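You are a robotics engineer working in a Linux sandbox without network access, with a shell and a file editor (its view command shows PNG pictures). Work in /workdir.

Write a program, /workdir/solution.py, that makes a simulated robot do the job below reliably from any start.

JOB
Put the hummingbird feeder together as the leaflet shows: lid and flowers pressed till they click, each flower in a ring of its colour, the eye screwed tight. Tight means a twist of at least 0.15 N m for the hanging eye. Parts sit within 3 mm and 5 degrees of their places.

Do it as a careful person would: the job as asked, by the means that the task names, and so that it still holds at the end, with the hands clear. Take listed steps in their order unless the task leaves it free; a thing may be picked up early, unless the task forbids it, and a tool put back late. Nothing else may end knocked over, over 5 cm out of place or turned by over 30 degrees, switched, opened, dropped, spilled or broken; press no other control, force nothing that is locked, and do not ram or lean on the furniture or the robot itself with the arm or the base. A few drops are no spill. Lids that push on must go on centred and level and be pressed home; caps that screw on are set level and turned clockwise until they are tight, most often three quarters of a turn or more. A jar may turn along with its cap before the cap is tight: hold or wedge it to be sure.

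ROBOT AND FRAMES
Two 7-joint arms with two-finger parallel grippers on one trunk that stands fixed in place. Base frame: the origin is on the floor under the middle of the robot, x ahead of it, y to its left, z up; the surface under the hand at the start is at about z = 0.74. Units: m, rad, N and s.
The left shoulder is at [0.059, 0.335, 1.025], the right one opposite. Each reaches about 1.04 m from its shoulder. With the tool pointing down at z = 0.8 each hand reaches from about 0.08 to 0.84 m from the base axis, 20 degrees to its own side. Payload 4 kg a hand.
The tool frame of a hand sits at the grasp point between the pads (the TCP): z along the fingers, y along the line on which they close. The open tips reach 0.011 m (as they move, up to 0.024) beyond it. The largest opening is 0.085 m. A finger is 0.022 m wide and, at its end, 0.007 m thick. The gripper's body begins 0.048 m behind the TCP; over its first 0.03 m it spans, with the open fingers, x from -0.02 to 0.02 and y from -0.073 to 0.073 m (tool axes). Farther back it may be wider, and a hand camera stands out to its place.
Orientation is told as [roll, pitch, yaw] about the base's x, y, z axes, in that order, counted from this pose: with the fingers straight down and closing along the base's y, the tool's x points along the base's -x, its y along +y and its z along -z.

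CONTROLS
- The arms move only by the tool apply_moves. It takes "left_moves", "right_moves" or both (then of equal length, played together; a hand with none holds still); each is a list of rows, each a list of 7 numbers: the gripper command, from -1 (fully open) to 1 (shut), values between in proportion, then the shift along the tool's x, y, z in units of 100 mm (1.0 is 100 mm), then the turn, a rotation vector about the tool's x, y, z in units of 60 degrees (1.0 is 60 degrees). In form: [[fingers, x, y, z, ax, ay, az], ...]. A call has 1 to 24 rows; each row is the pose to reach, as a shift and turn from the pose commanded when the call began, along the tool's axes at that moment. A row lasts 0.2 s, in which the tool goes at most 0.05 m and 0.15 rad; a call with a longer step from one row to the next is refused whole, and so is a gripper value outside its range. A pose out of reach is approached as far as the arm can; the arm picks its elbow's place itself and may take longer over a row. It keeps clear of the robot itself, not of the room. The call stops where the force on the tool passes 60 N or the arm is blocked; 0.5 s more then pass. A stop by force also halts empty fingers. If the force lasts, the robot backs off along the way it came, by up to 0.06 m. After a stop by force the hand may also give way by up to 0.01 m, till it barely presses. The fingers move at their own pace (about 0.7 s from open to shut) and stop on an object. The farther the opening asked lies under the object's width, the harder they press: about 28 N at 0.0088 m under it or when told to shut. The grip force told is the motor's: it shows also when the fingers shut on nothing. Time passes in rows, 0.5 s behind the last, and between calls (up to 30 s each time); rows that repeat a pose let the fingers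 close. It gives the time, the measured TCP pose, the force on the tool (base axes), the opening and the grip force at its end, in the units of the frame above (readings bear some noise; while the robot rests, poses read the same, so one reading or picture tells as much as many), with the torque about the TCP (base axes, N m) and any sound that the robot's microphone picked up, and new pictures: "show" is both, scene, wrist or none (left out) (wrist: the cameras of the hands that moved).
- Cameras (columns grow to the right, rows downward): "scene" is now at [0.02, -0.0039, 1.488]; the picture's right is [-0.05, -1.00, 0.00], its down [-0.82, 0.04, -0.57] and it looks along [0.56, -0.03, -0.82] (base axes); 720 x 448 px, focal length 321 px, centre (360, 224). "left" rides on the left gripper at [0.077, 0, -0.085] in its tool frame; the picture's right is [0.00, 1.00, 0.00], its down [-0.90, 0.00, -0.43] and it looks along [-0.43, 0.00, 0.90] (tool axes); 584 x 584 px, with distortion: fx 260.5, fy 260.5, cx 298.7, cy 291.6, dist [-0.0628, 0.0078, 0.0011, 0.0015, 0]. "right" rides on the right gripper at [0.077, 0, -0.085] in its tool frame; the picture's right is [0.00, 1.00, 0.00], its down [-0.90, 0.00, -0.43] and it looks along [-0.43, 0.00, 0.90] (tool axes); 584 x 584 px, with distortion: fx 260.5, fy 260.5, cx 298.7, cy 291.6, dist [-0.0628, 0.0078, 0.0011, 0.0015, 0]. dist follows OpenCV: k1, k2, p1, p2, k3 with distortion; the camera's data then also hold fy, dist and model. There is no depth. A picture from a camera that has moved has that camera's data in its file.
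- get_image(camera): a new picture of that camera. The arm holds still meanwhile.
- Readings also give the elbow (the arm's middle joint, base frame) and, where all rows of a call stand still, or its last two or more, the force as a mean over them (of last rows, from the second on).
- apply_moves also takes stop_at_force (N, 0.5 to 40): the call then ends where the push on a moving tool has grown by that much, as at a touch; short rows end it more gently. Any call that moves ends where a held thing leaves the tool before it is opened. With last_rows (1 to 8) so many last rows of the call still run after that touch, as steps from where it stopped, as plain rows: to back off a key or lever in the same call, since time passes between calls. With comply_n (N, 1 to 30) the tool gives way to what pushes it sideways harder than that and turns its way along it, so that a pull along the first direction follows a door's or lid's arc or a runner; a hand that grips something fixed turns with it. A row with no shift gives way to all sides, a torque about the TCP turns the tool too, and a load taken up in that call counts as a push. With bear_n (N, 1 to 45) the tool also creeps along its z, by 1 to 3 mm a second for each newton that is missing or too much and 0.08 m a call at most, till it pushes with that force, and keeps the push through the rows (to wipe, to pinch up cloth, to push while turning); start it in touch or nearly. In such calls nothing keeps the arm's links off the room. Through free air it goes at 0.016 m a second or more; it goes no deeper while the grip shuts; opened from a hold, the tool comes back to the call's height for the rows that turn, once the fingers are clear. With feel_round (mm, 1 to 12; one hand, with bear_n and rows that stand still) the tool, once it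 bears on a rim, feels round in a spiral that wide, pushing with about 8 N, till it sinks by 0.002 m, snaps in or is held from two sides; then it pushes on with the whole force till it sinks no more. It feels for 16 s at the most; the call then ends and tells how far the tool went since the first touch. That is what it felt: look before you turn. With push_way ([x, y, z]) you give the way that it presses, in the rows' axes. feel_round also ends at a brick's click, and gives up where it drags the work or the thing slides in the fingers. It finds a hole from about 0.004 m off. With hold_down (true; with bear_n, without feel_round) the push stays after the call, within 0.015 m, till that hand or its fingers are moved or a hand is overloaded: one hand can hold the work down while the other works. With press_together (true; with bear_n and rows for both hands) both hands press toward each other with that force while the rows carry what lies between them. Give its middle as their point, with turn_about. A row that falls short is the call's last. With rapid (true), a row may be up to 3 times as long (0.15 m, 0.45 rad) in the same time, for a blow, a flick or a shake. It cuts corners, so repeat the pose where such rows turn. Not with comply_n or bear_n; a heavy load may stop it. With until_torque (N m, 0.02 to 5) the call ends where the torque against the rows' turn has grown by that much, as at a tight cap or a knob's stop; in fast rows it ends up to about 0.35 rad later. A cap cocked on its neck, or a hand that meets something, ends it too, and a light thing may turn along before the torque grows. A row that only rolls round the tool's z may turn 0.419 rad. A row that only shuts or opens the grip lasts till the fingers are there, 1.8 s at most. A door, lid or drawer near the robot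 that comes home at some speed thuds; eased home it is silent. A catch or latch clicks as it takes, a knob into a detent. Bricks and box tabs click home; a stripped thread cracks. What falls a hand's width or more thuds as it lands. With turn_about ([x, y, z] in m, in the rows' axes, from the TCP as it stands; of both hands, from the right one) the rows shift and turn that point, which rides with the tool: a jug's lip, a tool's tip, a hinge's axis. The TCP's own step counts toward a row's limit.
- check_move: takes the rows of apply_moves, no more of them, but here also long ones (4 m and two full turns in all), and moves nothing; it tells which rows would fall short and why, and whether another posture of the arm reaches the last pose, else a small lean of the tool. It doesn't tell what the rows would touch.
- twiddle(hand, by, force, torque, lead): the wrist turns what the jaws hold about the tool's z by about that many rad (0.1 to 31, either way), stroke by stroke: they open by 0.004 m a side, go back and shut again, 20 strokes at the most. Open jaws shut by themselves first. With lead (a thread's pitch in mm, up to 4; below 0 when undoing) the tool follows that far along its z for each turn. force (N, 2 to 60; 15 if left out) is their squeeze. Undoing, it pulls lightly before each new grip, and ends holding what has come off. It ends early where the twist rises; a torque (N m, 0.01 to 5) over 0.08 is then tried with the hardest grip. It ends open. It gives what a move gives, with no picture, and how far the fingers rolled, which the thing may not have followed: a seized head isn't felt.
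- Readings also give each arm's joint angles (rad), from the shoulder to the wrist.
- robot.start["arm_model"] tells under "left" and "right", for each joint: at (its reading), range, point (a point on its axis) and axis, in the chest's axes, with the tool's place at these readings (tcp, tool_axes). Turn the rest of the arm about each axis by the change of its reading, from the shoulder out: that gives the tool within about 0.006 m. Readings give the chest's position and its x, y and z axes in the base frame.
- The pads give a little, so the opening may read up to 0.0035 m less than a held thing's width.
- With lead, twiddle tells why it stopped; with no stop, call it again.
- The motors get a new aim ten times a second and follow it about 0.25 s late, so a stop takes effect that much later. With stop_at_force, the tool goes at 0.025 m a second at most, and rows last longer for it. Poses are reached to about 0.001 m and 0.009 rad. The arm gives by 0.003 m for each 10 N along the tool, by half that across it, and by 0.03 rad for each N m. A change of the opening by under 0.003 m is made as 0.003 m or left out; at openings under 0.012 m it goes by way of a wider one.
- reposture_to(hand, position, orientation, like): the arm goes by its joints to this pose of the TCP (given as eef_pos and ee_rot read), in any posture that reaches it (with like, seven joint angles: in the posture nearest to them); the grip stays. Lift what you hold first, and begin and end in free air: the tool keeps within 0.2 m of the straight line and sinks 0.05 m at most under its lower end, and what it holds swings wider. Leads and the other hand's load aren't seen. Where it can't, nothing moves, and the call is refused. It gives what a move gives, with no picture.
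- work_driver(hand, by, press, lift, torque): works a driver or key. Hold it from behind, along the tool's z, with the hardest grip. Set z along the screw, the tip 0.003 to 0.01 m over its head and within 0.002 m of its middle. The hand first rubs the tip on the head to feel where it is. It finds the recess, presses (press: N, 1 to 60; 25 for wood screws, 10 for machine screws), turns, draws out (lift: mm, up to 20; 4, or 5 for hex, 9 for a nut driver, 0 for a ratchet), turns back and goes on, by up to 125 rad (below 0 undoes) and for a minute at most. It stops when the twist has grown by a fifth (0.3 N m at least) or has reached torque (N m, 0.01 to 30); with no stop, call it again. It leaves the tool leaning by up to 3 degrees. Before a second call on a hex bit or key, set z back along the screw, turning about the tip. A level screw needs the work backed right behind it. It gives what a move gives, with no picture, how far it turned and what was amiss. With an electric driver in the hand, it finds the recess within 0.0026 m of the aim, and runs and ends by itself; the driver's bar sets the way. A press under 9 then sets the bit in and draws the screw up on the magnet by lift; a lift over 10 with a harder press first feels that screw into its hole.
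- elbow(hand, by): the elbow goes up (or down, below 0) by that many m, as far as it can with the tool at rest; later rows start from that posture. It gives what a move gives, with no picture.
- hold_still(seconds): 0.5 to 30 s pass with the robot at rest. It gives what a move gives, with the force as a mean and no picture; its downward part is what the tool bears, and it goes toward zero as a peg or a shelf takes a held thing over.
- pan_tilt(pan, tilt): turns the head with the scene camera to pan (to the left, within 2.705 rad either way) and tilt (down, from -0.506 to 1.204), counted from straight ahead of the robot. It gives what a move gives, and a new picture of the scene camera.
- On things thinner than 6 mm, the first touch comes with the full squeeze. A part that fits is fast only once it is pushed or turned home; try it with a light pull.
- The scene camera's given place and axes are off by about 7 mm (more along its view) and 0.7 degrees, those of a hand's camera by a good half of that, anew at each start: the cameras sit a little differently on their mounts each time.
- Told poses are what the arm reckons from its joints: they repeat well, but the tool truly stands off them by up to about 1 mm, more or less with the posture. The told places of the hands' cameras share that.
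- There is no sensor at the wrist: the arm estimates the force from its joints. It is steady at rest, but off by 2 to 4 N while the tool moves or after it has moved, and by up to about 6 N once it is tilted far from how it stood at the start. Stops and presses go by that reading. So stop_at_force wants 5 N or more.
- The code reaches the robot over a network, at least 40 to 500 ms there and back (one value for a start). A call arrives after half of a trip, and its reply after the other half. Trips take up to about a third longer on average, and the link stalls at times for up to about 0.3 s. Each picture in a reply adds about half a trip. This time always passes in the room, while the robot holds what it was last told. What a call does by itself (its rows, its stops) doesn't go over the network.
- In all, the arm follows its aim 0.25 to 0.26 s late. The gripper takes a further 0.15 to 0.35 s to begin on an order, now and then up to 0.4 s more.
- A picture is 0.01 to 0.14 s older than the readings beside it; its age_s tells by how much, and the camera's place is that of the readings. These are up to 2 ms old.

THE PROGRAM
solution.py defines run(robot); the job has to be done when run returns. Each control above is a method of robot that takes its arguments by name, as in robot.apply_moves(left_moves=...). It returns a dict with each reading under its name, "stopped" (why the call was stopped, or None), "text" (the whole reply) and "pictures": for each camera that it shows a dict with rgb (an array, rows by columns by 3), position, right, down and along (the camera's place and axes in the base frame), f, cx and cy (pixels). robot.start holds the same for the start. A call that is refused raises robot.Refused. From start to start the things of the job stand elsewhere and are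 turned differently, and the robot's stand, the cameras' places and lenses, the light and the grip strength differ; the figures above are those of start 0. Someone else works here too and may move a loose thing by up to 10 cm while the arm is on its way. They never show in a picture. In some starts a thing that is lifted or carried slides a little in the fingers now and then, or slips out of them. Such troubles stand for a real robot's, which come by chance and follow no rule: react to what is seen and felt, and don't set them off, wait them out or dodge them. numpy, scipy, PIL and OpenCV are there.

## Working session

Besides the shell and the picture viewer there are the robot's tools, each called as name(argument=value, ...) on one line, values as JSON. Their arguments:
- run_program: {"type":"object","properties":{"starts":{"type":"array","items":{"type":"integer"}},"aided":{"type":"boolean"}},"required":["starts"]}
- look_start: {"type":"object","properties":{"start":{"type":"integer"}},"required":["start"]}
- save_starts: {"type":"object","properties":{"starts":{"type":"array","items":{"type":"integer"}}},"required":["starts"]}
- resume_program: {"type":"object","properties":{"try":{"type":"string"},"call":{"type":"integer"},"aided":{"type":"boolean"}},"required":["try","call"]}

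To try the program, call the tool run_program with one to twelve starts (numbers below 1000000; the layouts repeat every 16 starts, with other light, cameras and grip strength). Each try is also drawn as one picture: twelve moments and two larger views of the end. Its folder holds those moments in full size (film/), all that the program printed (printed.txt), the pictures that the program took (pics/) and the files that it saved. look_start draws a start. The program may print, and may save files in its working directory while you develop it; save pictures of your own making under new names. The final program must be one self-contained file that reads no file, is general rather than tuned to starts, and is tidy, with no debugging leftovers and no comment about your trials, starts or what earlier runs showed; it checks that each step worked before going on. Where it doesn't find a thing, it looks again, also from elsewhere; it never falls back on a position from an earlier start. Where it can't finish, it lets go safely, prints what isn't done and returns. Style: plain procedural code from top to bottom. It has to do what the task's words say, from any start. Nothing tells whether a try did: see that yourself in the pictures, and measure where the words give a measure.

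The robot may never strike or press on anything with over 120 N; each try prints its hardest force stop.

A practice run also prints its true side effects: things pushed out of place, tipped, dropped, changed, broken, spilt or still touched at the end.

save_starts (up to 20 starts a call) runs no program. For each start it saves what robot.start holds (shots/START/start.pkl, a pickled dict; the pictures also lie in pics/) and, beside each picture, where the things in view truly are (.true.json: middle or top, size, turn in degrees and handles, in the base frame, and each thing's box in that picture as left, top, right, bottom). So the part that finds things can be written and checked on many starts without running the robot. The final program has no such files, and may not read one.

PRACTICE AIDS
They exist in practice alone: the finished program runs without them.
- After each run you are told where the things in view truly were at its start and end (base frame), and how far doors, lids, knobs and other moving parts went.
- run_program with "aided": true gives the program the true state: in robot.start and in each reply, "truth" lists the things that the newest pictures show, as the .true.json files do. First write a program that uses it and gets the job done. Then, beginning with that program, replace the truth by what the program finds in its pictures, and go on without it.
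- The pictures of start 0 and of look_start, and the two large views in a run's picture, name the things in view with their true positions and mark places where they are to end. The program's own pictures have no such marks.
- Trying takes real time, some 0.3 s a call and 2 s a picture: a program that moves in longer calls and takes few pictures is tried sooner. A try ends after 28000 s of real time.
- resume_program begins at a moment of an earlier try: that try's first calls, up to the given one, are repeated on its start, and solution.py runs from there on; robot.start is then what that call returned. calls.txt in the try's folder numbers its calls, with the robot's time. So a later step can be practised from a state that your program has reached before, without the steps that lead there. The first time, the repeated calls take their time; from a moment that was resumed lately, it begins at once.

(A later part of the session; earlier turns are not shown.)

```bash
cd /workdir && cat src/30_arms.py src/40_pictures.py
```

```text
# ---------------------------------------------------------------- arms

def shoulder(hand):
    return np.array([0.059, 0.335 * SIDE[hand], 1.025])


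def outward(hand, point):
    return bearing_of(point - shoulder(hand))


def shoulder_to_wrist(hand, pose):
    return apply(pose, [0, 0, -WRIST_TO_TCP]) - shoulder(hand)


def nearer_hand(point):
    return "left" if point[1] > -0.02 else "right"


def zyz_angles(rotations):
    return np.stack([np.arctan2(rotations[:, 1, 2], rotations[:, 0, 2]),
                     np.arccos(np.clip(rotations[:, 2, 2], -1, 1)),
                     np.arctan2(rotations[:, 2, 1], -rotations[:, 2, 0])], axis=1)


def postures(hand, pose):
    """Joint angles that reach the pose, for several swings of the elbow and both bends of the wrist,
    with a cost for each. The cost is infinite where the pose is out of reach."""
    swings = np.tile(np.radians([5, 15, 25, 35, 45, 55]), 2)
    flipped = np.arange(len(swings)) >= len(swings) // 2
    line = shoulder_to_wrist(hand, pose)
    span = norm(line)
    if not 0.27 < span < REACH:
        return np.zeros((len(swings), 7)), np.full(len(swings), np.inf)
    along = line / span
    across = np.cross(UP, along) / norm(along[:2])
    to_elbow = (UPPER_ARM ** 2 - FOREARM ** 2 + span ** 2) / (2 * span)
    bulge = np.outer(np.cos(swings), np.cross(along, across)) + np.outer(np.sin(swings), SIDE[hand] * across)
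    elbows = to_elbow * along + np.sqrt(UPPER_ARM ** 2 - to_elbow ** 2) * bulge
    upper, fore, hinge = elbows / UPPER_ARM, (line - elbows) / FOREARM, np.cross(bulge, along)
    at_shoulder = zyz_angles(np.stack([np.cross(hinge, upper), hinge, upper], axis=2))
    at_elbow = np.arccos(np.sum(upper * fore, axis=1))
    at_wrist = zyz_angles(np.stack([np.cross(hinge, fore), hinge, fore], axis=1) @ pose[:3, :3] * [-1, -1, 1])
    at_wrist[flipped] = wrapped(at_wrist[flipped] * [1, -1, 1] + [np.pi, 0, np.pi])
    side = SIDE[hand]
    joints = np.column_stack([at_shoulder, at_elbow, at_wrist]) * [-side, 1, side, 1, side, 1, side]
    spare = (JOINT_LIMITS - np.abs(joints)).min(axis=1)
    cost = (np.maximum(0.7 - spare, 0) * 4 + np.maximum(0.6 - np.abs(joints[:, 5]), 0) * 3
            + np.abs(swings - 0.4) * 0.5 + max(span - 0.66, 0) * 15 + flipped * 0.2
            + max(0.3 - norm((shoulder(hand) + line)[:2]), 0) * 25 + max(-0.45 - side * line[1], 0) * 15)
    return joints, np.where(spare > 0.15, cost, np.inf)


def lifted(hand, pose):
    """The pose at travelling height, drawn in or pushed out as far as the arm needs there."""
    pose = shifted(pose, max(TRAVEL_Z - pose[2, 3], 0) * UP)
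    line = shoulder_to_wrist(hand, pose)
    level = np.sqrt(np.clip(line @ line, 0.32 ** 2, 0.68 ** 2) - line[2] ** 2)
    return shifted(pose, (level - norm(line[:2])) * heading(bearing_of(line)))


def best_posture(hand, poses):
    """The cost of passing through the poses in one posture, and that posture's joint angles at the first."""
    joints, costs = zip(*(postures(hand, pose) for pose in poses))
    total = np.mean(costs, axis=0) + 0.3 * np.ptp(joints, axis=0).max(axis=1) ** 2
    return total.min(), joints[0][total.argmin()]


def effort(hand, *poses):
    """The cost of coming down from travelling height through the poses; infinite if the arm can't."""
    return best_posture(hand, [lifted(hand, poses[0]), *poses])[0]


def easiest(hand, ways):
    """Of several (extra cost, list of poses), the list that costs least to pass through."""
    return min(ways, key=lambda way: way[0] + effort(hand, *way[1]))[1]


def pose_of(hand):
    pose = frame(bot.reply[hand + "_eef_pos"])
    pose[:3, :3] = Rotation.from_euler("xyz", bot.reply[hand + "_ee_rot"]).as_matrix() @ TOOL_DOWN
    return pose


def width_of(hand):
    return bot.reply[hand + "_gripper_width"]


def call(control, **arguments):
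    bot.reply = getattr(bot.robot, control)(**arguments)
    bot.sounds += str(bot.reply.get("heard", ""))
    return bot.reply


def play(hand, steps, **options):
    """Plays rows given as (shift, rotation vector) in the tool's axes. Returns why they stopped, if they did."""
    fingers = 1 - 2 * bot.opening[hand] / FULL_OPENING
    rows = [[float(v) for v in (fingers, *(shift * 10), *(turn / np.radians(60)))] for shift, turn in steps]
    return call("apply_moves", **{hand + "_moves": rows}, **options)["stopped"]


def rest(hand, rows=1, **options):
    return play(hand, [(np.zeros(3), np.zeros(3))] * rows, **options)


def move(hand, target, step=0.04, swing=0.14, **options):
    """Moves the tool in a straight line. Returns why it stopped early, if it did."""
    while True:
        way = inv(bot.aim[hand]) @ target
        shift, turn = way[:3, 3], rotvec_of(way)
        count = int(max(norm(shift) / step, norm(turn) / swing)) + 1
        shares = np.minimum(np.arange(1, min(count + 1, 24) + 1) / count, 1)
        stopped = play(hand, [(shift * share, turn * share) for share in shares], **options)
        aim = bot.aim[hand] @ frame(shift * shares[-1], turn * shares[-1])
        gap = inv(aim) @ pose_of(hand)
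        # Rows count from the commanded pose, which isn't told: it is tracked, and drawn toward the measured one.
        astray = stopped or norm(gap[:3, 3]) > 0.003 or norm(rotvec_of(gap)) > 0.03
        bot.aim[hand] = pose_of(hand) if astray else aim @ frame(gap[:3, 3] / 4, rotvec_of(gap) / 4)
        if stopped or shares[-1] == 1:
            return stopped


def off_by(hand, target):
    gap = inv(target) @ pose_of(hand)
    return max(norm(gap[:3, 3]), 0.05 * norm(rotvec_of(gap)))


def go(hand, target, tolerance=0.004, **options):
    """Moves through free air, and makes sure that the tool has arrived."""
    for _ in range(3):
        if move(hand, target, **options):
            raise Trouble(f"the {hand} hand was stopped: {bot.reply['stopped']}")
        if off_by(hand, target) < tolerance:
            return
    if off_by(hand, target) > 0.004:
        raise Trouble(f"the {hand} hand fell short")


def set_opening(hand, opening):
    if bot.opening[hand] != min(opening, FULL_OPENING):
        bot.opening[hand] = min(opening, FULL_OPENING)
        rest(hand, 2)


def rise(hand):
    """Goes straight up until clear of everything on the table, then on to travelling height."""
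    here = pose_of(hand)
    if here[2, 3] < 0.9:
        move(hand, shifted(here, (0.91 - here[2, 3]) * UP))
    if here[2, 3] < TRAVEL_Z - 0.01:
        move(hand, lifted(hand, here))


def travel(hand, target, *onward, alone=True):
    """Goes to a pose above the things on the table, in a posture that also suits the poses that follow."""
    if alone:
        park(OTHER[hand])
    via = lifted(hand, target)
    cost, joints = best_posture(hand, [via, target, *onward])
    if not np.isfinite(cost):
        raise Trouble(f"the {hand} hand can't reach there")
    rise(hand)
    orientation = Rotation.from_matrix(via[:3, :3] @ TOOL_DOWN).as_euler("xyz")
    try:
        call("reposture_to", hand=hand, position=via[:3, 3].tolist(), orientation=orientation.tolist(),
             like=joints.tolist())
    except bot.robot.Refused as refusal:
        raise Trouble(f"the {hand} arm found no way: {refusal}") from refusal
    bot.aim[hand] = pose_of(hand)
    if bot.reply["stopped"]:
        raise Trouble(f"the {hand} hand was stopped: {bot.reply['stopped']}")
    go(hand, target)


def park(hand):
    place = tool_pose([0.3, 0.42 * SIDE[hand], 1.05], 0.35 * SIDE[hand], 0)
    if off_by(hand, place) > 0.02:
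        travel(hand, place, alone=False)


# ---------------------------------------------------------------- pictures

def view_from(picture, mount, hidden):
    """A picture with its camera. Colours are put on a scale that spreads out the highlights and the shadows;
    a fourth channel is 0 where the convex pieces in `hidden` cover the picture."""
    told = frame(picture["position"])
    told[:3, :3] = Rotation.from_matrix(np.column_stack([picture[k] for k in ("right", "down", "along")])).as_matrix()
    view = SimpleNamespace(told=told, pose=told @ mount, dist=picture["dist"],
                           focal=np.array([picture["f"], picture["fy"]]),
                           middle=np.array([picture["cx"], picture["cy"]]))
    rgb = cv2.GaussianBlur(picture["rgb"].astype(np.float32), (0, 0), 0.6)
    free = np.ones(rgb.shape[:2], np.uint8)
    for piece in hidden:
        cv2.fillConvexPoly(free, cv2.convexHull(project(view, piece).astype(np.int32)), 0)
    view.image = np.dstack([np.log((rgb + 10) / (290 - rgb)), cv2.erode(free, np.ones((13, 13)))]).astype(np.float32)
    return view


def unmasked(view):
    return SimpleNamespace(**{**vars(view), "image": np.maximum(view.image, np.float32([-9, -9, -9, 1]))})


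def look(hand):
    tool = pose_of(hand)
    hidden = [apply(tool, box) for box in box_points(hand_boxes(width_of(hand))[:7], 3)]
    if bot.held[hand]:
        hidden += [apply(tool @ bot.held[hand].pose, piece) for piece in SHAPES[bot.held[hand].kind]]
    return view_from(bot.robot.get_image(camera=hand)["pictures"][hand], bot.mount[hand], hidden)


def project(view, points):
    local = apply(inv(view.pose), points)
    depth = np.maximum(local[..., 2], 0.3 * norm(local, axis=-1))
    x, y = local[..., 0] / depth, local[..., 1] / depth
    k1, k2, p1, p2, k3 = view.dist
    r2 = x * x + y * y
    radial = 1 + r2 * (k1 + r2 * (k2 + r2 * k3))
    bent = [x * radial + 2 * p1 * x * y + p2 * (r2 + 2 * x * x), y * radial + 2 * p2 * x * y + p1 * (r2 + 2 * y * y)]
    return np.stack(bent, axis=-1) * view.focal + view.middle


def sample(image, pixels):
    flat = pixels.astype(np.float32).reshape(-1, pixels.shape[-2], 2)
    return cv2.remap(image, flat, None, cv2.INTER_LINEAR).reshape(*pixels.shape[:-1], -1)


def grid(middle, count, pitch):
    """A level square of points around the middle, x along the columns and y along the rows."""
    steps = np.arange(-count, count + 1) * pitch
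    return middle + np.stack(np.meshgrid(steps, steps, [0.0]), axis=-1)[:, :, 0]


def on_level(view, points, level):
    """Where the camera's lines of sight through the points meet that height."""
    eye = view.pose[:3, 3]
    return eye + (points - eye) * ((level - eye[2]) / (points[..., 2:] - eye[2]))


def tones(view, middle, count, pitch):
    """The picture as seen from above on a level, with maps from 0 to 1 of the parts' colours.
    Colours are judged against those of the table top nearby, which evens out light and exposure."""
    below = grid(np.append(view.pose[:2, 3], TABLE), 30, 0.008)
    table = sample(view.image, project(view, below)).reshape(-1, 4)
    table = table[(table[:, 3] > 0.9) & (table[:, 0] < table[:, 1] - 0.05)]
    if len(table) < 100:
        raise Trouble("the table top isn't in view")
    points = grid(middle, count, pitch)
    image = sample(view.image, project(view, points))
    seen = image[..., 3] > 0.99
    red, light, blue = np.moveaxis(image[..., :3] - np.median(table[:, :3], axis=0), 2, 0)
    warm, yellow = red - light, light - blue
    hue = yellow - 0.7 * warm
    plain = (seen & (np.abs(warm) < 0.2) & (np.abs(yellow) < 0.25) & (np.abs(light + 0.2) < 0.9)).astype(np.float32)
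    box = (int(0.08 / pitch),) * 2
    light = light - cv2.blur(light * plain, box) / (cv2.blur(plain, box) + 0.02)

    def ramp(value, threshold, width):
        return np.clip((value - threshold) / width + 0.5, 0, 1) * seen

    bright = ramp(light, 0.55, 0.4) * ramp(-warm, -0.8, 0.2)
    return {"points": points, "seen": seen.astype(np.float32), "table": plain, "hue": hue, "light": light,
            "red": ramp(warm - 0.7 * yellow, 0.75, 0.4),
            "yellow": ramp(hue, 0.2, 0.2),
            "white": bright * ramp(-yellow, -0.18, 0.15),
            "bright": np.maximum(bright, ramp(hue, 0.2, 0.2)),
            "dark": ramp(-light, 0.45, 0.7) * ramp(-warm, -0.75, 0.2),
            "black": ramp(1.5 * warm - light, 0.95, 0.5) * ramp(-warm, -0.6, 0.2) * ramp(-yellow, -0.25, 0.15)}


def ring_mean(values, seen, inner, outer):
    """For each pixel, the mean of the values that are seen in a ring round it; radii in pixels."""
    radius = norm(grid(np.zeros(3), int(outer), 1.0), axis=2)
    ring = ((inner <= radius) & (radius <= outer)).astype(np.float32)
    total, count = (cv2.filter2D(image, -1, ring / ring.sum(), borderType=cv2.BORDER_CONSTANT)
                    for image in (values, seen))
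    return total / np.maximum(count, 0.65)


def spot_large(view, kind):
    """The place of the dish, lid or perch on the table, and how clearly it shows: about 1 at best."""
    tone, height, inner, outer = LARGE[kind]
    pitch = 0.002
    maps = tones(view, np.append(view.pose[:2, 3], TABLE + height), 190, pitch)
    score = ring_mean(maps[tone], maps["seen"], inner / pitch, outer / pitch)
    score -= ring_mean(maps[tone], maps["seen"], outer / pitch + 2, outer / pitch + 6)
    best = np.unravel_index(score.argmax(), score.shape)
    return maps["points"][best] - height * UP, score[best]


def spot_small(view):
    """The flowers, spacers, moats and eyes that the picture seems to show, as (kind, rough middle)."""
    pitch = 0.001
    maps = tones(view, np.append(view.pose[:2, 3], TABLE + 0.016), 300, pitch)
    found = []
    for tone, thinnest in (("bright", 3), ("yellow", 3), ("white", 7), ("black", 7), ("red", 7)):
        mask = cv2.morphologyEx((maps[tone] > 0.5).astype(np.uint8), cv2.MORPH_OPEN,
                                cv2.getStructuringElement(cv2.MORPH_ELLIPSE, (thinnest, thinnest)))
        for outline in cv2.findContours(mask, cv2.RETR_LIST, cv2.CHAIN_APPROX_NONE)[0]:
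            (column, row), radius = cv2.minEnclosingCircle(outline)
            area = -cv2.contourArea(outline, oriented=True)
            if not 4 < radius < 42 or area < 1.1 * radius ** 2:
                continue
            around = np.array([column, row]) + (radius + 5) * heading(np.linspace(0, 2 * np.pi, 36))[None, :, :2]
            outside = {name: sample(maps[name], around).mean() for name in ("seen", "table", "red", "white")}
            within = cv2.fillPoly(np.zeros_like(mask), [outline], 1) > 0
            inside = {name: maps[name][within].mean() for name in ("hue", "dark")}
            kind = small_kind(tone, radius, area, inside, outside)
            if kind and outside["seen"] > 0.85:
                found.append((kind, maps["points"][int(row), int(column)]))
    return found


def small_kind(tone, radius, area, inside, outside):
    """What a patch of colour may be, from its size in mm and from what lies in it and round it."""
    if tone == "red":
        return "moat" if radius > 24 and outside["table"] > 0.4 else None
    if tone == "black":
        return "spacer" if radius < 27 and outside["table"] > 0.6 else None
    if outside["white"] > 0.4 or area < 330 or inside["hue"] < -0.55:
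        return None
    if radius > 18 and inside["dark"] > 0.1 and inside["hue"] > 0:
        return "eye" if radius < 32 else None
    return flower_of(inside["hue"]) if radius < 23 else None


def flower_of(hue):
    return "yellow flower" if hue > -0.07 else "white flower"


def round_centre(view, guess, inner, outer, search):
    """The common centre of the round edges between two radii, on the level of the guess, whatever their colours.
    Also tells for what share of the way round the clearest of them shows."""
    pixel = norm(guess - view.pose[:3, 3]) / view.focal[0]
    pitch = pixel / 2
    count = int((outer + search) / pitch) + 12
    flat = sample(view.image, project(view, grid(guess, count, pitch)))
    radii = np.arange(inner, outer + pixel / 2, 0.8 * pixel)
    spokes = radii[:, None, None] * heading(np.linspace(0, 2 * np.pi, 40, endpoint=False))[:, :2] / pitch
    centre = np.zeros(3)
    for steps, step in ((int(search / pixel) + 1, pixel), (3, pixel / 3), (3, pixel / 9)):
        centres = grid(centre, steps, step).reshape(-1, 3)
        rings = sample(flat, (count + centres[:, None, None, :2] / pitch + spokes).reshape(len(centres), -1, 2))
        rings = rings.reshape(len(centres), len(radii), -1, 4)
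        slopes = np.diff(rings[..., :3], axis=1) * (np.minimum(rings[:, 1:, :, 3:], rings[:, :-1, :, 3:]) > 0.99)
        slopes /= np.sqrt(np.einsum("...c,...c", slopes, slopes)[..., None] + 0.25 ** 2)
        agreement = np.sum(slopes.mean(axis=2) ** 2, axis=2)
        best = agreement.sum(axis=1).argmax()
        centre = centres[best]
    return guess + centre, np.sqrt(agreement[best].max())
```

```bash
cd /workdir && cat src/45_measuring.py src/50_finding.py
```

```text
# ---------------------------------------------------------------- measuring

def misses(pose, sightings):
    """By how many pixels a part in that pose misses its sightings, each a (view, point on the part, pixel)."""
    return np.array([project(view, apply(pose, point)) - pixel for view, point, pixel in sightings])


def adjusted(pose, sightings, leeway):
    """The pose that best explains the sightings, given how far it may shift along and turn about x, y and z."""
    def errors(shares):
        return np.append(misses(nudged(pose, shares * leeway), sightings), 0.3 * shares)

    return nudged(pose, least_squares(errors, np.zeros(6), loss="soft_l1", f_scale=0.5).x * leeway)


def sighting(view, pose, mark, offset=(0, 0, 0), search=0.005):
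    """A round mark of a part that is roughly in that pose, as a list of one sighting; empty if it doesn't show."""
    height, inner, outer = mark
    point = offset + height * UP
    centre, clarity = round_centre(view, apply(pose, point), inner, outer, search)
    return [(view, point, project(view, centre))] if clarity > 0.5 else []


def rough_lid(view, level):
    """The pose of a level lid at that height, up to a sixth of a turn, from the pattern of its rings or flowers."""
    pitch = 0.002
    maps = tones(view, np.append(view.pose[:2, 3], level + RING[0]), 140, pitch)
    red, seen = maps["red"], maps["seen"]
    ports = np.minimum(ring_mean(seen - red, seen, 2, 4.5), ring_mean(red, seen, 8, 10))
    best, pose = 0, None
    for turn in np.arange(0, SIXTH, 0.035):
        pattern = np.zeros((61, 61), np.float32)
        columns, rows, _ = np.rint(30 + ports_of(frame(rotvec=turn * UP), 0) / pitch).astype(int).T
        pattern[rows, columns] = 1
        score = cv2.filter2D(ports, -1, pattern, borderType=cv2.BORDER_CONSTANT)
        if score.max() > best:
            best, pose = score.max(), frame(maps["points"].reshape(-1, 3)[score.argmax()] - RING[0] * UP, turn * UP)
    if best < 2:
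        raise Trouble("the lid isn't in view")
    return pose


def port_sightings(view, lid, flowers):
    """For each port that shows: the sighting of the dot of the flower in it, if there may be one, else of its ring."""
    found = {}
    for port, offset in enumerate(ports_of(np.eye(4), 0)):
        dot = sighting(view, lid, DOT, offset + (PARTS[FLOWERS[0]].seat - PARTS["lid"].seat) * UP) if flowers else []
        for seen in dot or sighting(view, lid, RING, offset):
            found[port] = seen
    return found


def measure_lid(views, level, flowers, leeway):
    """The lid's pose with its x toward a yellow ring, and for each port that shows whether a flower sits in it."""
    lid = rough_lid(views[0], level)
    for _ in range(2):
        ports = [pair for view in views for pair in port_sightings(view, lid, flowers).items()]
        if len(ports) < 3:
            raise Trouble("too few of the lid's ports are in view")
        lid = adjusted(lid, [seen for _, seen in ports], leeway)
    ports = [(port, seen) for port, seen in ports if norm(misses(lid, [seen])) < 2]
    hues, filled = ([], []), {}
    for port, (view, point, _) in ports:
        colours = sample(view.image, project(view, apply(lid, point + 0.008 * heading(ALL_ROUND)))[None])[0]
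        hues[port % 2].append(np.median(colours[:, 1] - colours[:, 2]))
        filled[port] = point[2] > RING[0]
    if len(filled) < 3 or not all(hues):
        raise Trouble("too few of the lid's ports are in view")
    first = int(np.mean(hues[1]) > np.mean(hues[0]))
    return lid @ frame(rotvec=first * SIXTH * UP), {(port - first) % 6: full for port, full in filled.items()}


def measure_feeder(*views):
    """Brings what is known of the feeder up to date. Returns, for each port that shows, whether it is filled."""
    lid, filled = measure_lid(views, TABLE + PARTS["lid"].seat, True, np.array([0.02, 0.02, 0, 0, 0, 0.3]))
    thirds = int(np.rint(bearing_of((inv(lid) @ bot.feeder)[:3, 0]) / THIRD))
    bot.feeder = lid @ frame(rotvec=thirds * THIRD * UP)
    return {(port - 2 * thirds) % 6: full for port, full in filled.items()}


def measure_dish(view):
    place, clarity = spot_large(view, "dish")
    if clarity < 0.4:
        raise Trouble("the dish isn't in view")
    height, inner, outer = DISH_RIM
    return frame(round_centre(view, place + height * UP, inner, outer, 0.006)[0] - height * UP)


def measure_round(views, kind, pose, leeway):
    """The pose of an upright part from the round edges on its top; None if they don't show in every view."""
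    seen = sum((sighting(view, pose, PARTS[kind].mark, search=0.008) for view in views), [])
    if len(seen) < len(views):
        return None
    pose = adjusted(pose, seen, leeway)
    return pose if np.abs(misses(pose, seen)).max() < 2.5 else None


def spoke_bearing(view, perch):
    """The bearing of one of the three spokes of the perch."""
    angles = np.radians(np.arange(0, 360, 0.5))
    along = np.linspace(0.032, 0.088, 15)[:, None, None] * heading(angles) + perch[:3, 3] + 0.003 * UP
    on, left, right = (sample(view.image, project(view, along + side * heading(angles + np.pi / 2)))
                       for side in (0, 0.004, -0.004))
    seen = np.minimum(np.minimum(left, right), on)[..., 3] > 0.99
    ridge = np.minimum(norm((on - left)[..., :3], axis=2), norm((on - right)[..., :3], axis=2)) * seen
    score = np.minimum(ridge, 0.8).reshape(len(along), 3, -1).mean(axis=(0, 1))
    near = score.argmax() + np.arange(-8, 9)
    return np.radians(0.5) * np.average(near, weights=np.maximum(score[near % len(score)] - score.max() / 2, 0))


def silhouette(view, points, kind, pose):
    """The part in that pose as the view would show it, drawn on a level grid of points."""
    canvas = np.zeros(points.shape[:2], np.float32)
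    corner, pitch = points[0, 0], points[0, 1, 0] - points[0, 0, 0]
    for piece in SHAPES[kind]:
        pixels = (on_level(view, apply(pose, piece), corner[2]) - corner)[:, :2] / pitch
        cv2.fillConvexPoly(canvas, cv2.convexHull(np.rint(pixels * 16).astype(np.int32)), 1.0, shift=4)
    return canvas


def likeness(evidence, kind, pose, search=0):
    """How well the part's silhouettes match the evidence of the views, at shifts of up to so many pixels."""
    size = 0.012 + np.ptp(np.vstack(SHAPES[kind]), axis=0).max() * 0.6
    total = 0
    for view, points, shown in evidence:
        corner, pitch = points[0, 0], points[0, 1, 0] - points[0, 0, 0]
        half = int(size / pitch)
        middle = (on_level(view, middle_of(kind, pose), corner[2]) - corner)[:2] / pitch
        column, row = np.clip(np.rint(middle), half + search, len(points) - half - search - 1).astype(int)
        drawn = silhouette(view, points[row - half:row + half + 1, column - half:column + half + 1], kind, pose)
        half += search
        total += cv2.matchTemplate(shown[row - half:row + half + 1, column - half:column + half + 1], drawn,
                                   cv2.TM_CCOEFF_NORMED)
    return total / len(evidence)


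def evidence_of(views, kind, place, pitch):
    """For each view: a level grid round the place, and how much each point of it looks like the part."""
    maps = [tones(view, place, int(0.095 / pitch), pitch) for view in views]
    return [(view, tone["points"], np.float32(tone[PARTS[kind].tone] + (tone["seen"] - tone["table"]) / 2))
            for view, tone in zip(views, maps)]


def refined(evidence, kind, pose, leeway):
    """The pose nearby whose silhouettes match best, and how well: 1 at best."""
    steps = np.diag(leeway)[np.flatnonzero(leeway)]
    best = minimize(lambda shares: -likeness(evidence, kind, nudged(pose, shares @ steps)).max(), np.zeros(len(steps)),
                    method="Nelder-Mead", options={"initial_simplex": np.eye(len(steps) + 1, len(steps)),
                                                   "xatol": 0.05, "fatol": 0.002, "maxfev": 150})
    return nudged(pose, best.x @ steps), -best.fun


def match_small(views, kind, place):
    """How a small part near the place rests, if it is of that kind: its pose and how well that matches."""
    pitch, search = 0.001, 24
    rough = evidence_of(views, kind, np.append(place[:2], TABLE + 0.016), pitch)
    fine = evidence_of(views, kind, np.append(place[:2], TABLE + 0.016), pitch / 2)
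    fits = []
    for tilt in PARTS[kind].rests:
        round_only = tilt % 180 == 0 and kind != "eye"
        starts = []
        for turn, level in product([0] if round_only else ALL_ROUND, TABLE + np.array([0, 0.012, 0.024, 0.036])):
            pose = resting(kind, np.append(place[:2], level), np.radians(tilt), turn)
            score = likeness(rough, kind, pose, search)
            row, column = np.unravel_index(score.argmax(), score.shape)
            starts.append((score.max(), shifted(pose, pitch * np.array([column - search, row - search, 0]))))
        leeway = np.array([0.002, 0.002, 0.004, 0, 0, 0 if round_only else 0.12])
        pose, score = refined(fine, kind, max(starts, key=lambda start: start[0])[1], leeway)
        above = points_of(kind, pose)[:, 2].min() - TABLE
        if above < 0.003:
            pose, score = refined(fine, kind, shifted(pose, -above * UP), leeway * [1, 1, 0, 1, 1, 1])
        fits.append((pose, score - 0.015 * (above > 0.003) - 0.015 * (tilt > 0)))
    return max(fits, key=lambda fit: fit[1])


# ---------------------------------------------------------------- finding the parts

def calibrate(hand, lid):
    """Works out how the hand's camera truly sits on its mount, from pictures of the lid taken from all round."""
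    middle, views, sightings, first = lid[:3, 3], [], [], None
    for turn, lean, higher, back, left in ((-1.4, 0.68, 0, 0.1, 0), (-1.4, 0.1, 0, -0.04, 0), (-0.5, 0.3, 0.13, 0, 0.1),
                                           (0, 0.68, 0, 0, 0), (0, 0.68, 0, 0.1, -0.1), (0.5, 0.3, 0.13, 0.1, 0),
                                           (1.4, 0.1, 0, -0.04, 0), (1.4, 0.68, 0, 0.1, 0)):
        ways = [(6 * abs(off), [camera_over(middle, LOOKING_Z + higher,
                                            tool_pose(middle, outward(hand, middle) + turn + off, lean), back, left)])
                for off in np.arange(-1.2, 1.3, 0.3)]
        pose, = easiest(hand, ways)
        if effort(hand, pose) < 8:
            travel(hand, pose)
            set_opening(hand, FULL_OPENING)
            views.append(look(hand))
            own = rough_lid(views[-1], middle[2])
            first = own if first is None else first
            own = own @ frame(rotvec=np.rint(bearing_of((inv(own) @ first)[:3, 0]) / SIXTH) * SIXTH * UP)
            sightings += port_sightings(views[-1], own, False).values()
    if len(sightings) < 20:
        raise Trouble(f"the {hand} camera saw too little of the lid")
    leeway = np.array([0.02, 0.02, 0.001, 0.005, 0.005, 0.1] + 3 * [0.005] + 3 * [0.006])

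    def errors(shares):
        change = shares * leeway
        for view in views:
            view.pose = view.told @ frame(change[6:9], change[9:])
        return np.append(misses(nudged(first, change[:6]), sightings), 0.5 * shares)

    shares = least_squares(errors, np.zeros(12), loss="soft_l1", f_scale=0.7).x
    if np.percentile(np.abs(errors(shares)), 90) > 1.3:
        raise Trouble(f"the lid didn't lie still for the {hand} camera")
    bot.mount[hand] = frame(*(shares * leeway)[6:].reshape(2, 3))
    bot.calibrated.append(hand)


def family(kind):
    return "bright" if kind in FLOWERS + ("eye",) else kind


def is_spurious(view, kind, place):
    """Whether a small thing that seems to be there is in truth a piece of the feeder or of a large part."""
    if "lid" not in bot.to_do:
        on_lid = on_level(view, place, bot.feeder[2, 3] + 0.02)
        if norm((on_lid - bot.feeder[:3, 3])[:2]) < 0.03 or norm((ports_of(bot.feeder, 0) - on_lid)[:, :2], axis=1).min() < 0.013:
            return True
    return any(apart(thing.pose, frame(place)) < LARGE[thing.kind][3] + 0.008
               for thing in bot.things if thing.kind in LARGE and (thing.kind != "perch" or kind == "spacer"))


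def note(view):
    """Adds the small parts that the picture shows to those known. The view from most nearly above counts."""
    for kind, place in spot_small(view):
        if kind not in bot.to_do or is_spurious(view, kind, place):
            continue
        seen = SimpleNamespace(kind=kind, pose=resting(kind, np.append(place[:2], TABLE)),
                               doubt=apart(view.pose, frame(place)))
        twins = [thing for thing in bot.things
                 if family(thing.kind) == family(kind) and norm((middle_of(thing.kind, thing.pose) - place)[:2]) < 0.028]
        if all(seen.doubt < twin.doubt for twin in twins):
            bot.things = [thing for thing in bot.things if not any(thing is twin for twin in twins)] + [seen]


def survey(wide=False):
    """Looks over the table from above, and notes afresh where the loose parts are."""
    spots = [(0.42, -0.2), (0.64, -0.2), (0.64, 0.1), (0.64, 0.36), (0.42, 0.36), (0.42, 0.1)]
    if wide:
        spots = [(0.3, -0.1), (0.36, -0.4), (0.66, -0.42), (0.53, -0.1), (0.72, -0.1),
                 (0.72, 0.22), (0.66, 0.48), (0.36, 0.48), (0.53, 0.22), (0.3, 0.22)]
    views = []
    for spot in spots:
        point = np.append(spot, TABLE)
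        hand = nearer_hand(point)
        ways = [(abs(turn), [camera_over(point, TABLE + 0.36, tool_pose(point, turn, 0.35))]) for turn in (0, -1, 1)]
        travel(hand, *easiest(hand, ways))
        set_opening(hand, FULL_OPENING)
        views.append(look(hand))
    bot.things = []
    if "lid" not in bot.to_do:
        check_on_feeder(views)
    for kind in LARGE:
        place, clarity = max((spot_large(view, kind) for view in views), key=lambda spot: spot[1])
        if clarity > 0.3 and (kind in bot.to_do or kind == "dish" and "lid" in bot.to_do):
            bot.things.append(SimpleNamespace(kind=kind, pose=frame(place), doubt=0))
    for view in views:
        note(view)
    bot.surveyed = True


def check_on_feeder(views):
    """Follows the feeder roughly, should it no longer stand where it did."""
    view = max(views, key=lambda view: spot_large(view, "lid")[1])
    place = on_level(view, spot_large(view, "lid")[0] + RING[0] * UP, bot.feeder[2, 3] + RING[0])
    if apart(frame(place), bot.feeder) > 0.02:
        bot.feeder = shifted(bot.feeder, (place - bot.feeder[:3, 3]) * [1, 1, 0])


def close_views(hand, point):
    """Two close pictures of the point: from straight above, and at a slant."""
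    ways = []
    for turn, lean, slant in product(np.arange(-1.2, 1.3, 0.4), (0.45, FULL_LEAN),
                                     ((0.14, 0), (0.06, 0.13), (0.06, -0.13))):
        pose = tool_pose(point, outward(hand, point) + turn, lean)
        ways.append((abs(turn) + lean + 5 * abs(slant[1]),
                     [camera_over(point, LOOKING_Z, pose, *slant), camera_over(point, LOOKING_Z, pose)]))
    aslant, above = easiest(hand, ways)
    travel(hand, aslant, above)
    set_opening(hand, FULL_OPENING)
    view = look(hand)
    go(hand, above)
    return look(hand), view


def examine_large(views, thing):
    """The pose of the dish, lid or perch; None if it isn't under the camera, and then its place is corrected."""
    place, clarity = spot_large(views[0], thing.kind)
    if clarity < 0.3:
        raise Trouble(f"the {thing.kind} isn't where it was")
    thing.pose = frame(place)
    if apart(thing.pose, views[0].pose) > 0.025:
        return None
    if thing.kind == "dish":
        return measure_dish(views[0])
    if thing.kind == "lid":
        return measure_lid(views, TABLE, False, np.array([0.02, 0.02, 0.02, 0.05, 0.05, 0.3]))[0]
    pose = measure_round(views, "perch", thing.pose, np.array([0.02, 0.02, 0.02, 0, 0, 0]))
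    if pose is None:
        raise Trouble("the perch's hub doesn't show")
    return pose @ frame(rotvec=spoke_bearing(views[0], pose) * UP)


def examine_small(views, thing):
    """The pose of a small part, whose kind may be corrected; None if no part is there."""
    kinds = [kind for kind in dict.fromkeys(bot.to_do) if family(kind) == family(thing.kind)]
    fits = [(*match_small(views, kind, middle_of(thing.kind, thing.pose)), kind) for kind in kinds]
    pose, score, kind = max(fits, key=lambda fit: fit[1])
    if score < 0.72:
        return None
    if kind in FLOWERS:
        head = tones(views[0], apply(pose, 0.0185 * UP), 45, 0.001)
        radius = norm(head["points"] - head["points"][45, 45], axis=2)
        kind = flower_of(np.median(head["hue"][radius < 0.008]))
        has_hole = head["light"][radius < 0.004].min() < np.median(head["light"][radius < 0.009]) - 0.8
        if tilt_of(pose) > 3 and has_hole:
            return None
    thing.kind = kind
    return pose


def examine(thing):
    """Measures a loose part from close by. Returns whether it is there."""
    for _ in range(3):
        middle = middle_of(thing.kind, thing.pose)
        hand = nearer_hand(middle)
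        views = close_views(hand if hand in bot.calibrated else OTHER[hand], middle)
        pose = (examine_large if thing.kind in LARGE else examine_small)(views, thing)
        if pose is not None or thing.kind not in LARGE:
            break
    if pose is None:
        bot.things = [other for other in bot.things if other is not thing]
    else:
        above = points_of(thing.kind, pose)[:, 2].min() - TABLE
        thing.pose, thing.doubt = shifted(pose, -above * (abs(above) < 0.0025) * UP), 0
    note(views[0])
    return pose is not None


def find(kind):
    """A loose part of that kind, measured from close by. Where none is known, the table is searched again."""
    tried = []
    for search in ("known", "near", "wide"):
        if search != "known":
            survey(wide=search == "wide")
        while True:
            likely = [thing for thing in bot.things
                      if (thing.kind == kind or search == "wide" and family(thing.kind) == family(kind))
                      and all(apart(thing.pose, pose) > 0.025 for pose in tried)
                      and norm(thing.pose[:2, 3] - shoulder(nearer_hand(thing.pose[:3, 3]))[:2]) < 0.88]
            if not likely:
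                break
            middle = np.median([thing.pose[:3, 3] for thing in bot.things] + [bot.feeder[:3, 3]], axis=0)
            thing = min(likely, key=lambda thing: apart(thing.pose, frame(middle)) + (thing.kind != kind))
            tried.append(thing.pose)
            if examine(thing) and thing.kind == kind:
                return thing
    raise Trouble(f"no {kind} is to be seen")
```

```bash
cd /workdir && cat src/60_planning.py src/70_handling.py
```

```text
# ---------------------------------------------------------------- planning

def grip_pose(kind, bearing, lean):
    """The tool's pose in the part's own frame, for taking it by its upper end."""
    part = PARTS[kind]
    inset = 0.009 * np.sin(lean)
    pose = tool_pose(np.zeros(3), bearing, lean)
    on_axis = apply(pose, [-inset, 0, finger_reach(part.width)])
    return shifted(pose, (part.corner + (0.011 - inset) * np.sin(lean)) * UP - on_axis)


def foot_grips(thing, height, width):
    """Poses of the tool in the part's own frame for taking it by its lower end, each with an extra cost."""
    point, axis = apply(thing.pose, height * UP), thing.pose[:3, 2]
    lowest = points_of(thing.kind, thing.pose)[:, 2].min()
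    for bearing, lean, roll in product(ALL_ROUND if axis[2] < -0.9 else [bearing_of(-axis)],
                                       (0, 0.3, -0.3), (0, 0.25, -0.25)):
        tool = tool_pose(np.zeros(3), bearing, lean)
        tool = frame(rotvec=roll * heading(bearing)) @ tool
        tool = shifted(tool, point - apply(tool, (finger_reach(width) - 0.007) * UP))
        short = max(lowest + 0.0025 - hand_points(tool, width + GAPE)[:, 2].min(), 0)
        yield 3 * abs(lean) + 8 * abs(roll), inv(thing.pose) @ shifted(tool, short * UP)


def seats_of(kind):
    """The poses in which a part of that kind would sit right, at any turn that it may have."""
    places = [bot.feeder[:3, 3]]
    if kind in FLOWERS:
        places = [place for port, place in enumerate(ports_of(bot.feeder, 0))
                  if FLOWERS[port % 2] == kind and port not in bot.filled]
    turns = bearing_of(bot.feeder[:3, 0]) + (SIXTH / 2 + THIRD * np.arange(3) if kind == "perch" else ALL_ROUND)
    return [frame(np.append(place[:2], TABLE + PARTS[kind].seat), turn * UP) for place, turn in product(places, turns)]


def obstacles(but=None):
    """Points on the loose parts, on the feeder as far as it is built, and on the bounds of the work area."""
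    points = [points_of(thing.kind, thing.pose) for thing in bot.things if thing is not but]
    points.append(points_of("dish", shifted(bot.feeder, -PARTS["lid"].seat * UP)))
    points += [points_of(kind, bot.feeder @ pose) for kind, pose in bot.fitted]
    return np.vstack(points + bot.bounds)


def work_area():
    """Points on a fence round the parts: what stands beyond them and to their sides isn't known."""
    places = np.array([thing.pose[:2, 3] for thing in bot.things])
    (far, left), right = places.max(axis=0), np.percentile(places[:, 1], 20)
    return np.array([[(far + 0.03 + 0.55 * height, left - step, TABLE + height),
                      (far - step / 2, left + 0.09, TABLE + height),
                      (far - step / 2, right - 0.25, TABLE + 1.3 * height)]
                     for height, step in product(np.arange(0.02, 0.16, 0.012), np.arange(0, 1, 0.012))]).reshape(-1, 3)


def way_to(kind, tool):
    """The poses that the tool passes through to put a part in its seat; for the eye, a stroke of the wrist too."""
    turns = (0, np.pi / 2, np.pi) if kind == "eye" else (0,)
    return [shifted(tool, max(0.92 - tool[2, 3], 0) * UP)] + [tool @ frame(rotvec=turn * UP) for turn in turns]


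def strain(hand, way, opening, *groups):
    """The cost of coming straight down to a pose: hard postures count, and near misses of the groups of points."""
    cost, pose = effort(hand, *way), way[1]
    if not np.isfinite(cost) or hand_points(pose, opening)[:, 2].min() < TABLE + 0.0005:
        return np.inf
    cost += 4 * max(0.05 - SIDE[hand] * pose[1, 3], 0) + abs(pose[2, 0]) * (1 - np.cos(bearing_of(pose[:3, 0])))
    for points in groups:
        gap = min(clearance(shifted(pose, height * UP), opening, points) for height in (0, 0.02, 0.04, 0.07))
        cost += 25 * max(1 - gap / 0.008, 0) ** 2
    return cost


def best_seat(hand, kind, grip):
    """The least cost of putting a part that is held so into a seat, and that seat."""
    around = obstacles()
    return min(((strain(hand, way_to(kind, seat @ grip), PARTS[kind].width + RELEASE, around), seat)
                for seat in seats_of(kind)), key=lambda option: option[0])


def seat_costs(kind):
    """For each hand and lean of the grip, the cost of seating the part. The cost has a limit, since a part that
    can't be seated as it is held can be put down nearer and taken again."""
    return {(hand, lean): min(best_seat(hand, kind, grip_pose(kind, PARTS[kind].bearings[0], lean))[0], 40)
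            + 2 * (FULL_LEAN - lean)
            for hand, lean in product(bot.calibrated, (0,) if kind == "eye" else (FULL_LEAN, 0.35, 0))}


def plan_pick(thing, onward):
    """The hand, grip and width for picking the part up, and whether it must then be passed to the other hand."""
    kind, part = thing.kind, PARTS[thing.kind]
    rests = getattr(part, "rests", {0: None})
    by_foot = rests[min(rests, key=lambda tilt: abs(np.radians(tilt) - tilt_of(thing.pose)))]
    if by_foot:
        width = by_foot[1]
        options = [(extra + min(cost for (taker, _), cost in onward.items() if taker != hand), hand, grip)
                   for hand in HANDS for extra, grip in foot_grips(thing, *by_foot)]
    else:
        width = part.width
        grips = [(cost, hand, grip_pose(kind, bearing, lean))
                 for (hand, lean), cost in onward.items() for bearing in part.bearings]
        options = [(cost + 10 * abs((thing.pose @ grip)[2, 1]), hand, grip) for cost, hand, grip in grips]
    around, itself = obstacles(but=thing), points_of(kind, thing.pose)
    costs = [cost + strain(hand, way_to(None, thing.pose @ grip), width + GAPE, around, itself)
             for cost, hand, grip in options]
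    if not np.isfinite(min(costs)):
        raise Trouble(f"the {kind} is out of reach")
    _, hand, grip = options[np.argmin(costs)]
    return hand, grip, width, bool(by_foot)


def drawn_back(tool):
    return tool @ frame([0, 0, -0.09])


def effort_aloft(hand, tool):
    """The cost of a pose in the air between the arms, reached along the tool's own axis."""
    if hand_points(drawn_back(tool), 0.04)[:, 2].min() < ROD_TOP + 0.03:
        return np.inf
    return effort(hand, drawn_back(tool), tool)


def plan_pass(giver, onward):
    """Where in the air the part is passed on, and the grip with which the other hand takes it."""
    taker, held = OTHER[giver], bot.held[giver]
    part = PARTS[held.kind]
    offers = []
    for x, swing, slope, spin in product((0.45, 0.55), (0, -0.5, 0.5), (0.6, 0.9, 1.2, 1.5), ALL_ROUND[::2]):
        offer = frame([x, 0, TRAVEL_Z], swing * UP) @ frame(rotvec=(-SIDE[taker] * slope, 0, 0)) @ frame(rotvec=spin * UP)
        offers.append((effort_aloft(giver, offer @ inv(held.pose)), offer))
    giver_points = hand_points(inv(held.pose), width_of(giver))
    grips = []
    for (hand, lean), bearing in product(onward, part.bearings):
        if hand == taker:
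            grip = grip_pose(held.kind, bearing, lean)
            gap = clearance(grip, part.width + GAPE, giver_points)
            crossed = abs((held.pose @ grip)[1, 1])
            grips.append((onward[hand, lean] + 25 * max(1 - gap / 0.008, 0) ** 2 + 5 * crossed, grip))
    options = [(cost + extra + effort_aloft(taker, offer @ grip), offer, grip)
               for cost, offer in sorted(offers, key=lambda offer: offer[0])[:60]
               for extra, grip in sorted(grips, key=lambda grip: grip[0])[:6]]
    cost, offer, grip = min(options, key=lambda option: option[0])
    if not np.isfinite(cost):
        raise Trouble(f"the {held.kind} can't be passed to the {taker} hand")
    return offer, grip


# ---------------------------------------------------------------- handling

def descend(hand, tool, force=7):
    """Goes down to the pose gently, and stops at a touch. Returns how far above it the tool then is."""
    move(hand, tool, step=0.005, stop_at_force=force)
    check_grip(hand)
    return pose_of(hand)[2, 3] - tool[2, 3]


def check_grip(hand):
    if bot.held[hand] and width_of(hand) < 0.002:
        kind, bot.held[hand] = bot.held[hand].kind, None
        raise Trouble(f"the {kind} slipped out of the {hand} hand")


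def shut_on(hand, kind, pose, width, tilt=0.0):
    """Shuts the fingers on a part that has that pose in the tool's frame, and checks that they have it."""
    set_opening(hand, 0)
    if abs(width_of(hand) - width + 0.001) > 0.004:
        set_opening(hand, width + GAPE)
        raise Trouble(f"the {hand} hand didn't get the {kind}")
    bot.held[hand] = SimpleNamespace(kind=kind, pose=pose, tilt=tilt)


def let_go(hand):
    set_opening(hand, width_of(hand) + RELEASE)
    bot.held[hand] = None


def look_again(hand, thing):
    """A last look at a part from just above, since it may have been moved."""
    views, leeway = [look(hand)], np.array([0.003, 0.003, 0, 0, 0, 0])
    if thing.kind in LARGE:
        pose = measure_round(views, thing.kind, thing.pose, 3 * leeway)
    else:
        evidence = evidence_of(views, thing.kind, middle_of(thing.kind, thing.pose), 0.0005)
        pose, score = refined(evidence, thing.kind, thing.pose, leeway)
        pose = pose if score > 0.7 else None
    if pose is None or apart(pose, thing.pose) > 0.006:
        raise Trouble(f"the {thing.kind} is no longer where it was")
    thing.pose = pose


def pick_up(hand, thing, grip, width, tilt):
    travel(hand, *way_to(None, thing.pose @ grip))
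    set_opening(hand, width + GAPE)
    go(hand, shifted(thing.pose @ grip, 0.06 * UP))
    look_again(hand, thing)
    tool = thing.pose @ grip
    go(hand, shifted(tool, 0.04 * UP), tolerance=0.0006)
    above = descend(hand, tool)
    if above > 0.003:
        bot.bounds.append(apply(pose_of(hand), box_points(hand_boxes(width + GAPE)[[0, 3]], 2).reshape(-1, 3)))
        raise Trouble(f"the {hand} hand met something beside the {thing.kind}")
    shut_on(hand, thing.kind, inv(shifted(tool, above * UP)) @ thing.pose, width, tilt)
    bot.things = [other for other in bot.things if other is not thing]
    go(hand, shifted(tool, 0.03 * UP), step=0.01)
    rise(hand)
    check_grip(hand)


def pass_on(giver, offer, grip):
    """The other hand takes the part over in the air."""
    taker, held = OTHER[giver], bot.held[giver]
    offering, taking = offer @ inv(held.pose), offer @ grip
    travel(giver, drawn_back(offering), offering)
    travel(taker, drawn_back(taking), taking, alone=False)
    set_opening(taker, PARTS[held.kind].width + GAPE + 0.004)
    go(giver, offering, tolerance=0.0007)
    check_grip(giver)
    try:
        go(taker, shifted(taking, 0.035 * offer[:3, 2]), tolerance=0.0007)
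        go(taker, taking, step=0.005, stop_at_force=8)
        shut_on(taker, held.kind, inv(grip), PARTS[held.kind].width)
        let_go(giver)
    finally:
        empty = taker if bot.held[giver] else giver
        move(empty, drawn_back(pose_of(empty)))
        park(empty)
    check_grip(taker)


def measure_hold(hand, view):
    """Corrects where the held part sits in the fingers."""
    held, tool = bot.held[hand], pose_of(hand)
    mark = PARTS[held.kind].mark
    if mark:
        expected = apply(tool @ held.pose, mark[0] * UP)
        centre, clarity = round_centre(unmasked(view), expected, *mark[1:], 0.007)
        if clarity > 0.45:
            held.pose = inv(tool) @ shifted(tool @ held.pose, centre - expected)


def aim_at_seat(hand):
    """Carries the held part to the feeder, and measures both from there. Returns the seat to put it in."""
    kind = bot.held[hand].kind
    for _ in range(3):
        cost, seat = best_seat(hand, kind, inv(bot.held[hand].pose))
        if not np.isfinite(cost):
            raise Trouble(f"the {hand} hand can't reach the seat of the {kind}")
        way = way_to(kind, seat @ inv(bot.held[hand].pose))
        height = apply(way[0], CAMERA_IN_TOOL)[2]
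        aside = max((0.23 if kind == "lid" else 0.11) - 0.25 * (FULL_LEAN - np.arcsin(way[0][2, 0])), 0)
        travel(hand, *easiest(hand, [
            (abs(turn), [camera_over(bot.feeder[:3, 3], height, way[0], *(aside * heading(turn))[:2])] + way)
            for turn in (0.0, -0.9, 0.9)]))
        check_grip(hand)
        view = look(hand)
        measure_hold(hand, view)
        if kind == "lid":
            dish = shifted(measure_dish(view), PARTS["lid"].seat * UP)
            bot.feeder = dish if apart(dish, bot.feeder) > 0.005 else bot.feeder
        else:
            bot.filled |= {port for port, full in measure_feeder(view).items() if full}
        if not seats_of(kind):
            raise Trouble(f"no seat is free for the {kind}")
        nearest = min(seats_of(kind), key=lambda other: apart(other, seat) + 0.01 * norm(rotvec_of(inv(other) @ seat)))
        if apart(nearest, seat) < 0.015:
            return nearest
    raise Trouble("the feeder doesn't stay put")


def feel_for_hole(hand):
    rest(hand, 4, bear_n=8, feel_round=4, push_way=(-pose_of(hand)[2, :3]).tolist())
    bot.aim[hand] = pose_of(hand)
    check_grip(hand)


def thread(hand, seat):
    """Lowers the held part over the rod or into its port, as far as it goes without force.
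    Returns the tool's pose for the part's seat, and how far above that the tool is."""
    part = PARTS[bot.held[hand].kind]
    tool = seat @ inv(bot.held[hand].pose)
    entry = shifted(tool, (part.entry + 0.007) * UP)
    go(hand, shifted(tool, (ROD_TOP + 0.02 - seat[2, 3]) * UP))
    if descend(hand, entry) < 0.002:
        go(hand, entry, tolerance=0.0003)
    if descend(hand, shifted(tool, -0.004 * UP)) - 0.004 > max(part.entry - 0.004, 0.0015):
        feel_for_hole(hand)
        tool = shifted(tool, (pose_of(hand) - tool)[:3, 3] * [1, 1, 0])
        descend(hand, shifted(tool, -0.004 * UP))
    return tool, pose_of(hand)[2, 3] - tool[2, 3]


def put_in_seat(hand):
    """Seats the held part, presses it home if it is to click, and lets go. Returns the seat."""
    kind = bot.held[hand].kind
    part = PARTS[kind]
    for _ in range(3):
        seat = aim_at_seat(hand)
        bot.sounds = ""
        tool, above = thread(hand, seat)
        if above < part.entry - 0.004:
            for force in (part.click, 1.6 * part.click) if part.click else ():
                descend(hand, shifted(tool, -0.014 * UP), force)
                if "snap" in bot.sounds:
                    break
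            let_go(hand)
            rise(hand)
            return seat
        rise(hand)
    raise Trouble(f"the {kind} doesn't go into its seat")


def put_down(hand):
    """Sets the held part down on a free spot of the table, where both hands can reach it if there is room."""
    held = bot.held[hand]
    around = obstacles()
    radius = norm(np.vstack(SHAPES[held.kind]), axis=1).max()
    spots = [np.array([x, y, TABLE]) for x, y in product(np.arange(0.32, 0.57, 0.04), np.arange(-0.28, 0.4, 0.04))]
    spots.sort(key=lambda spot: 10 * max(radius + 0.04 - norm((around - spot)[:, :2], axis=1).min(), 0)
               + norm(spot[:2] - [0.42, 0]))
    for spot in spots:
        poses = [resting(held.kind, spot, held.tilt, turn) for turn in ALL_ROUND]
        costs = [strain(hand, way_to(None, pose @ inv(held.pose)), width_of(hand) + RELEASE, around) for pose in poses]
        if min(costs) < 15:
            pose = poses[np.argmin(costs)]
            way = way_to(None, pose @ inv(held.pose))
            travel(hand, *way)
            go(hand, shifted(way[1], 0.05 * UP))
            descend(hand, shifted(way[1], -0.005 * UP), 6)
            let_go(hand)
            bot.things.append(SimpleNamespace(kind=held.kind, pose=pose, doubt=0))
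            return
    raise Trouble(f"there is no room to put the {held.kind} down")
```

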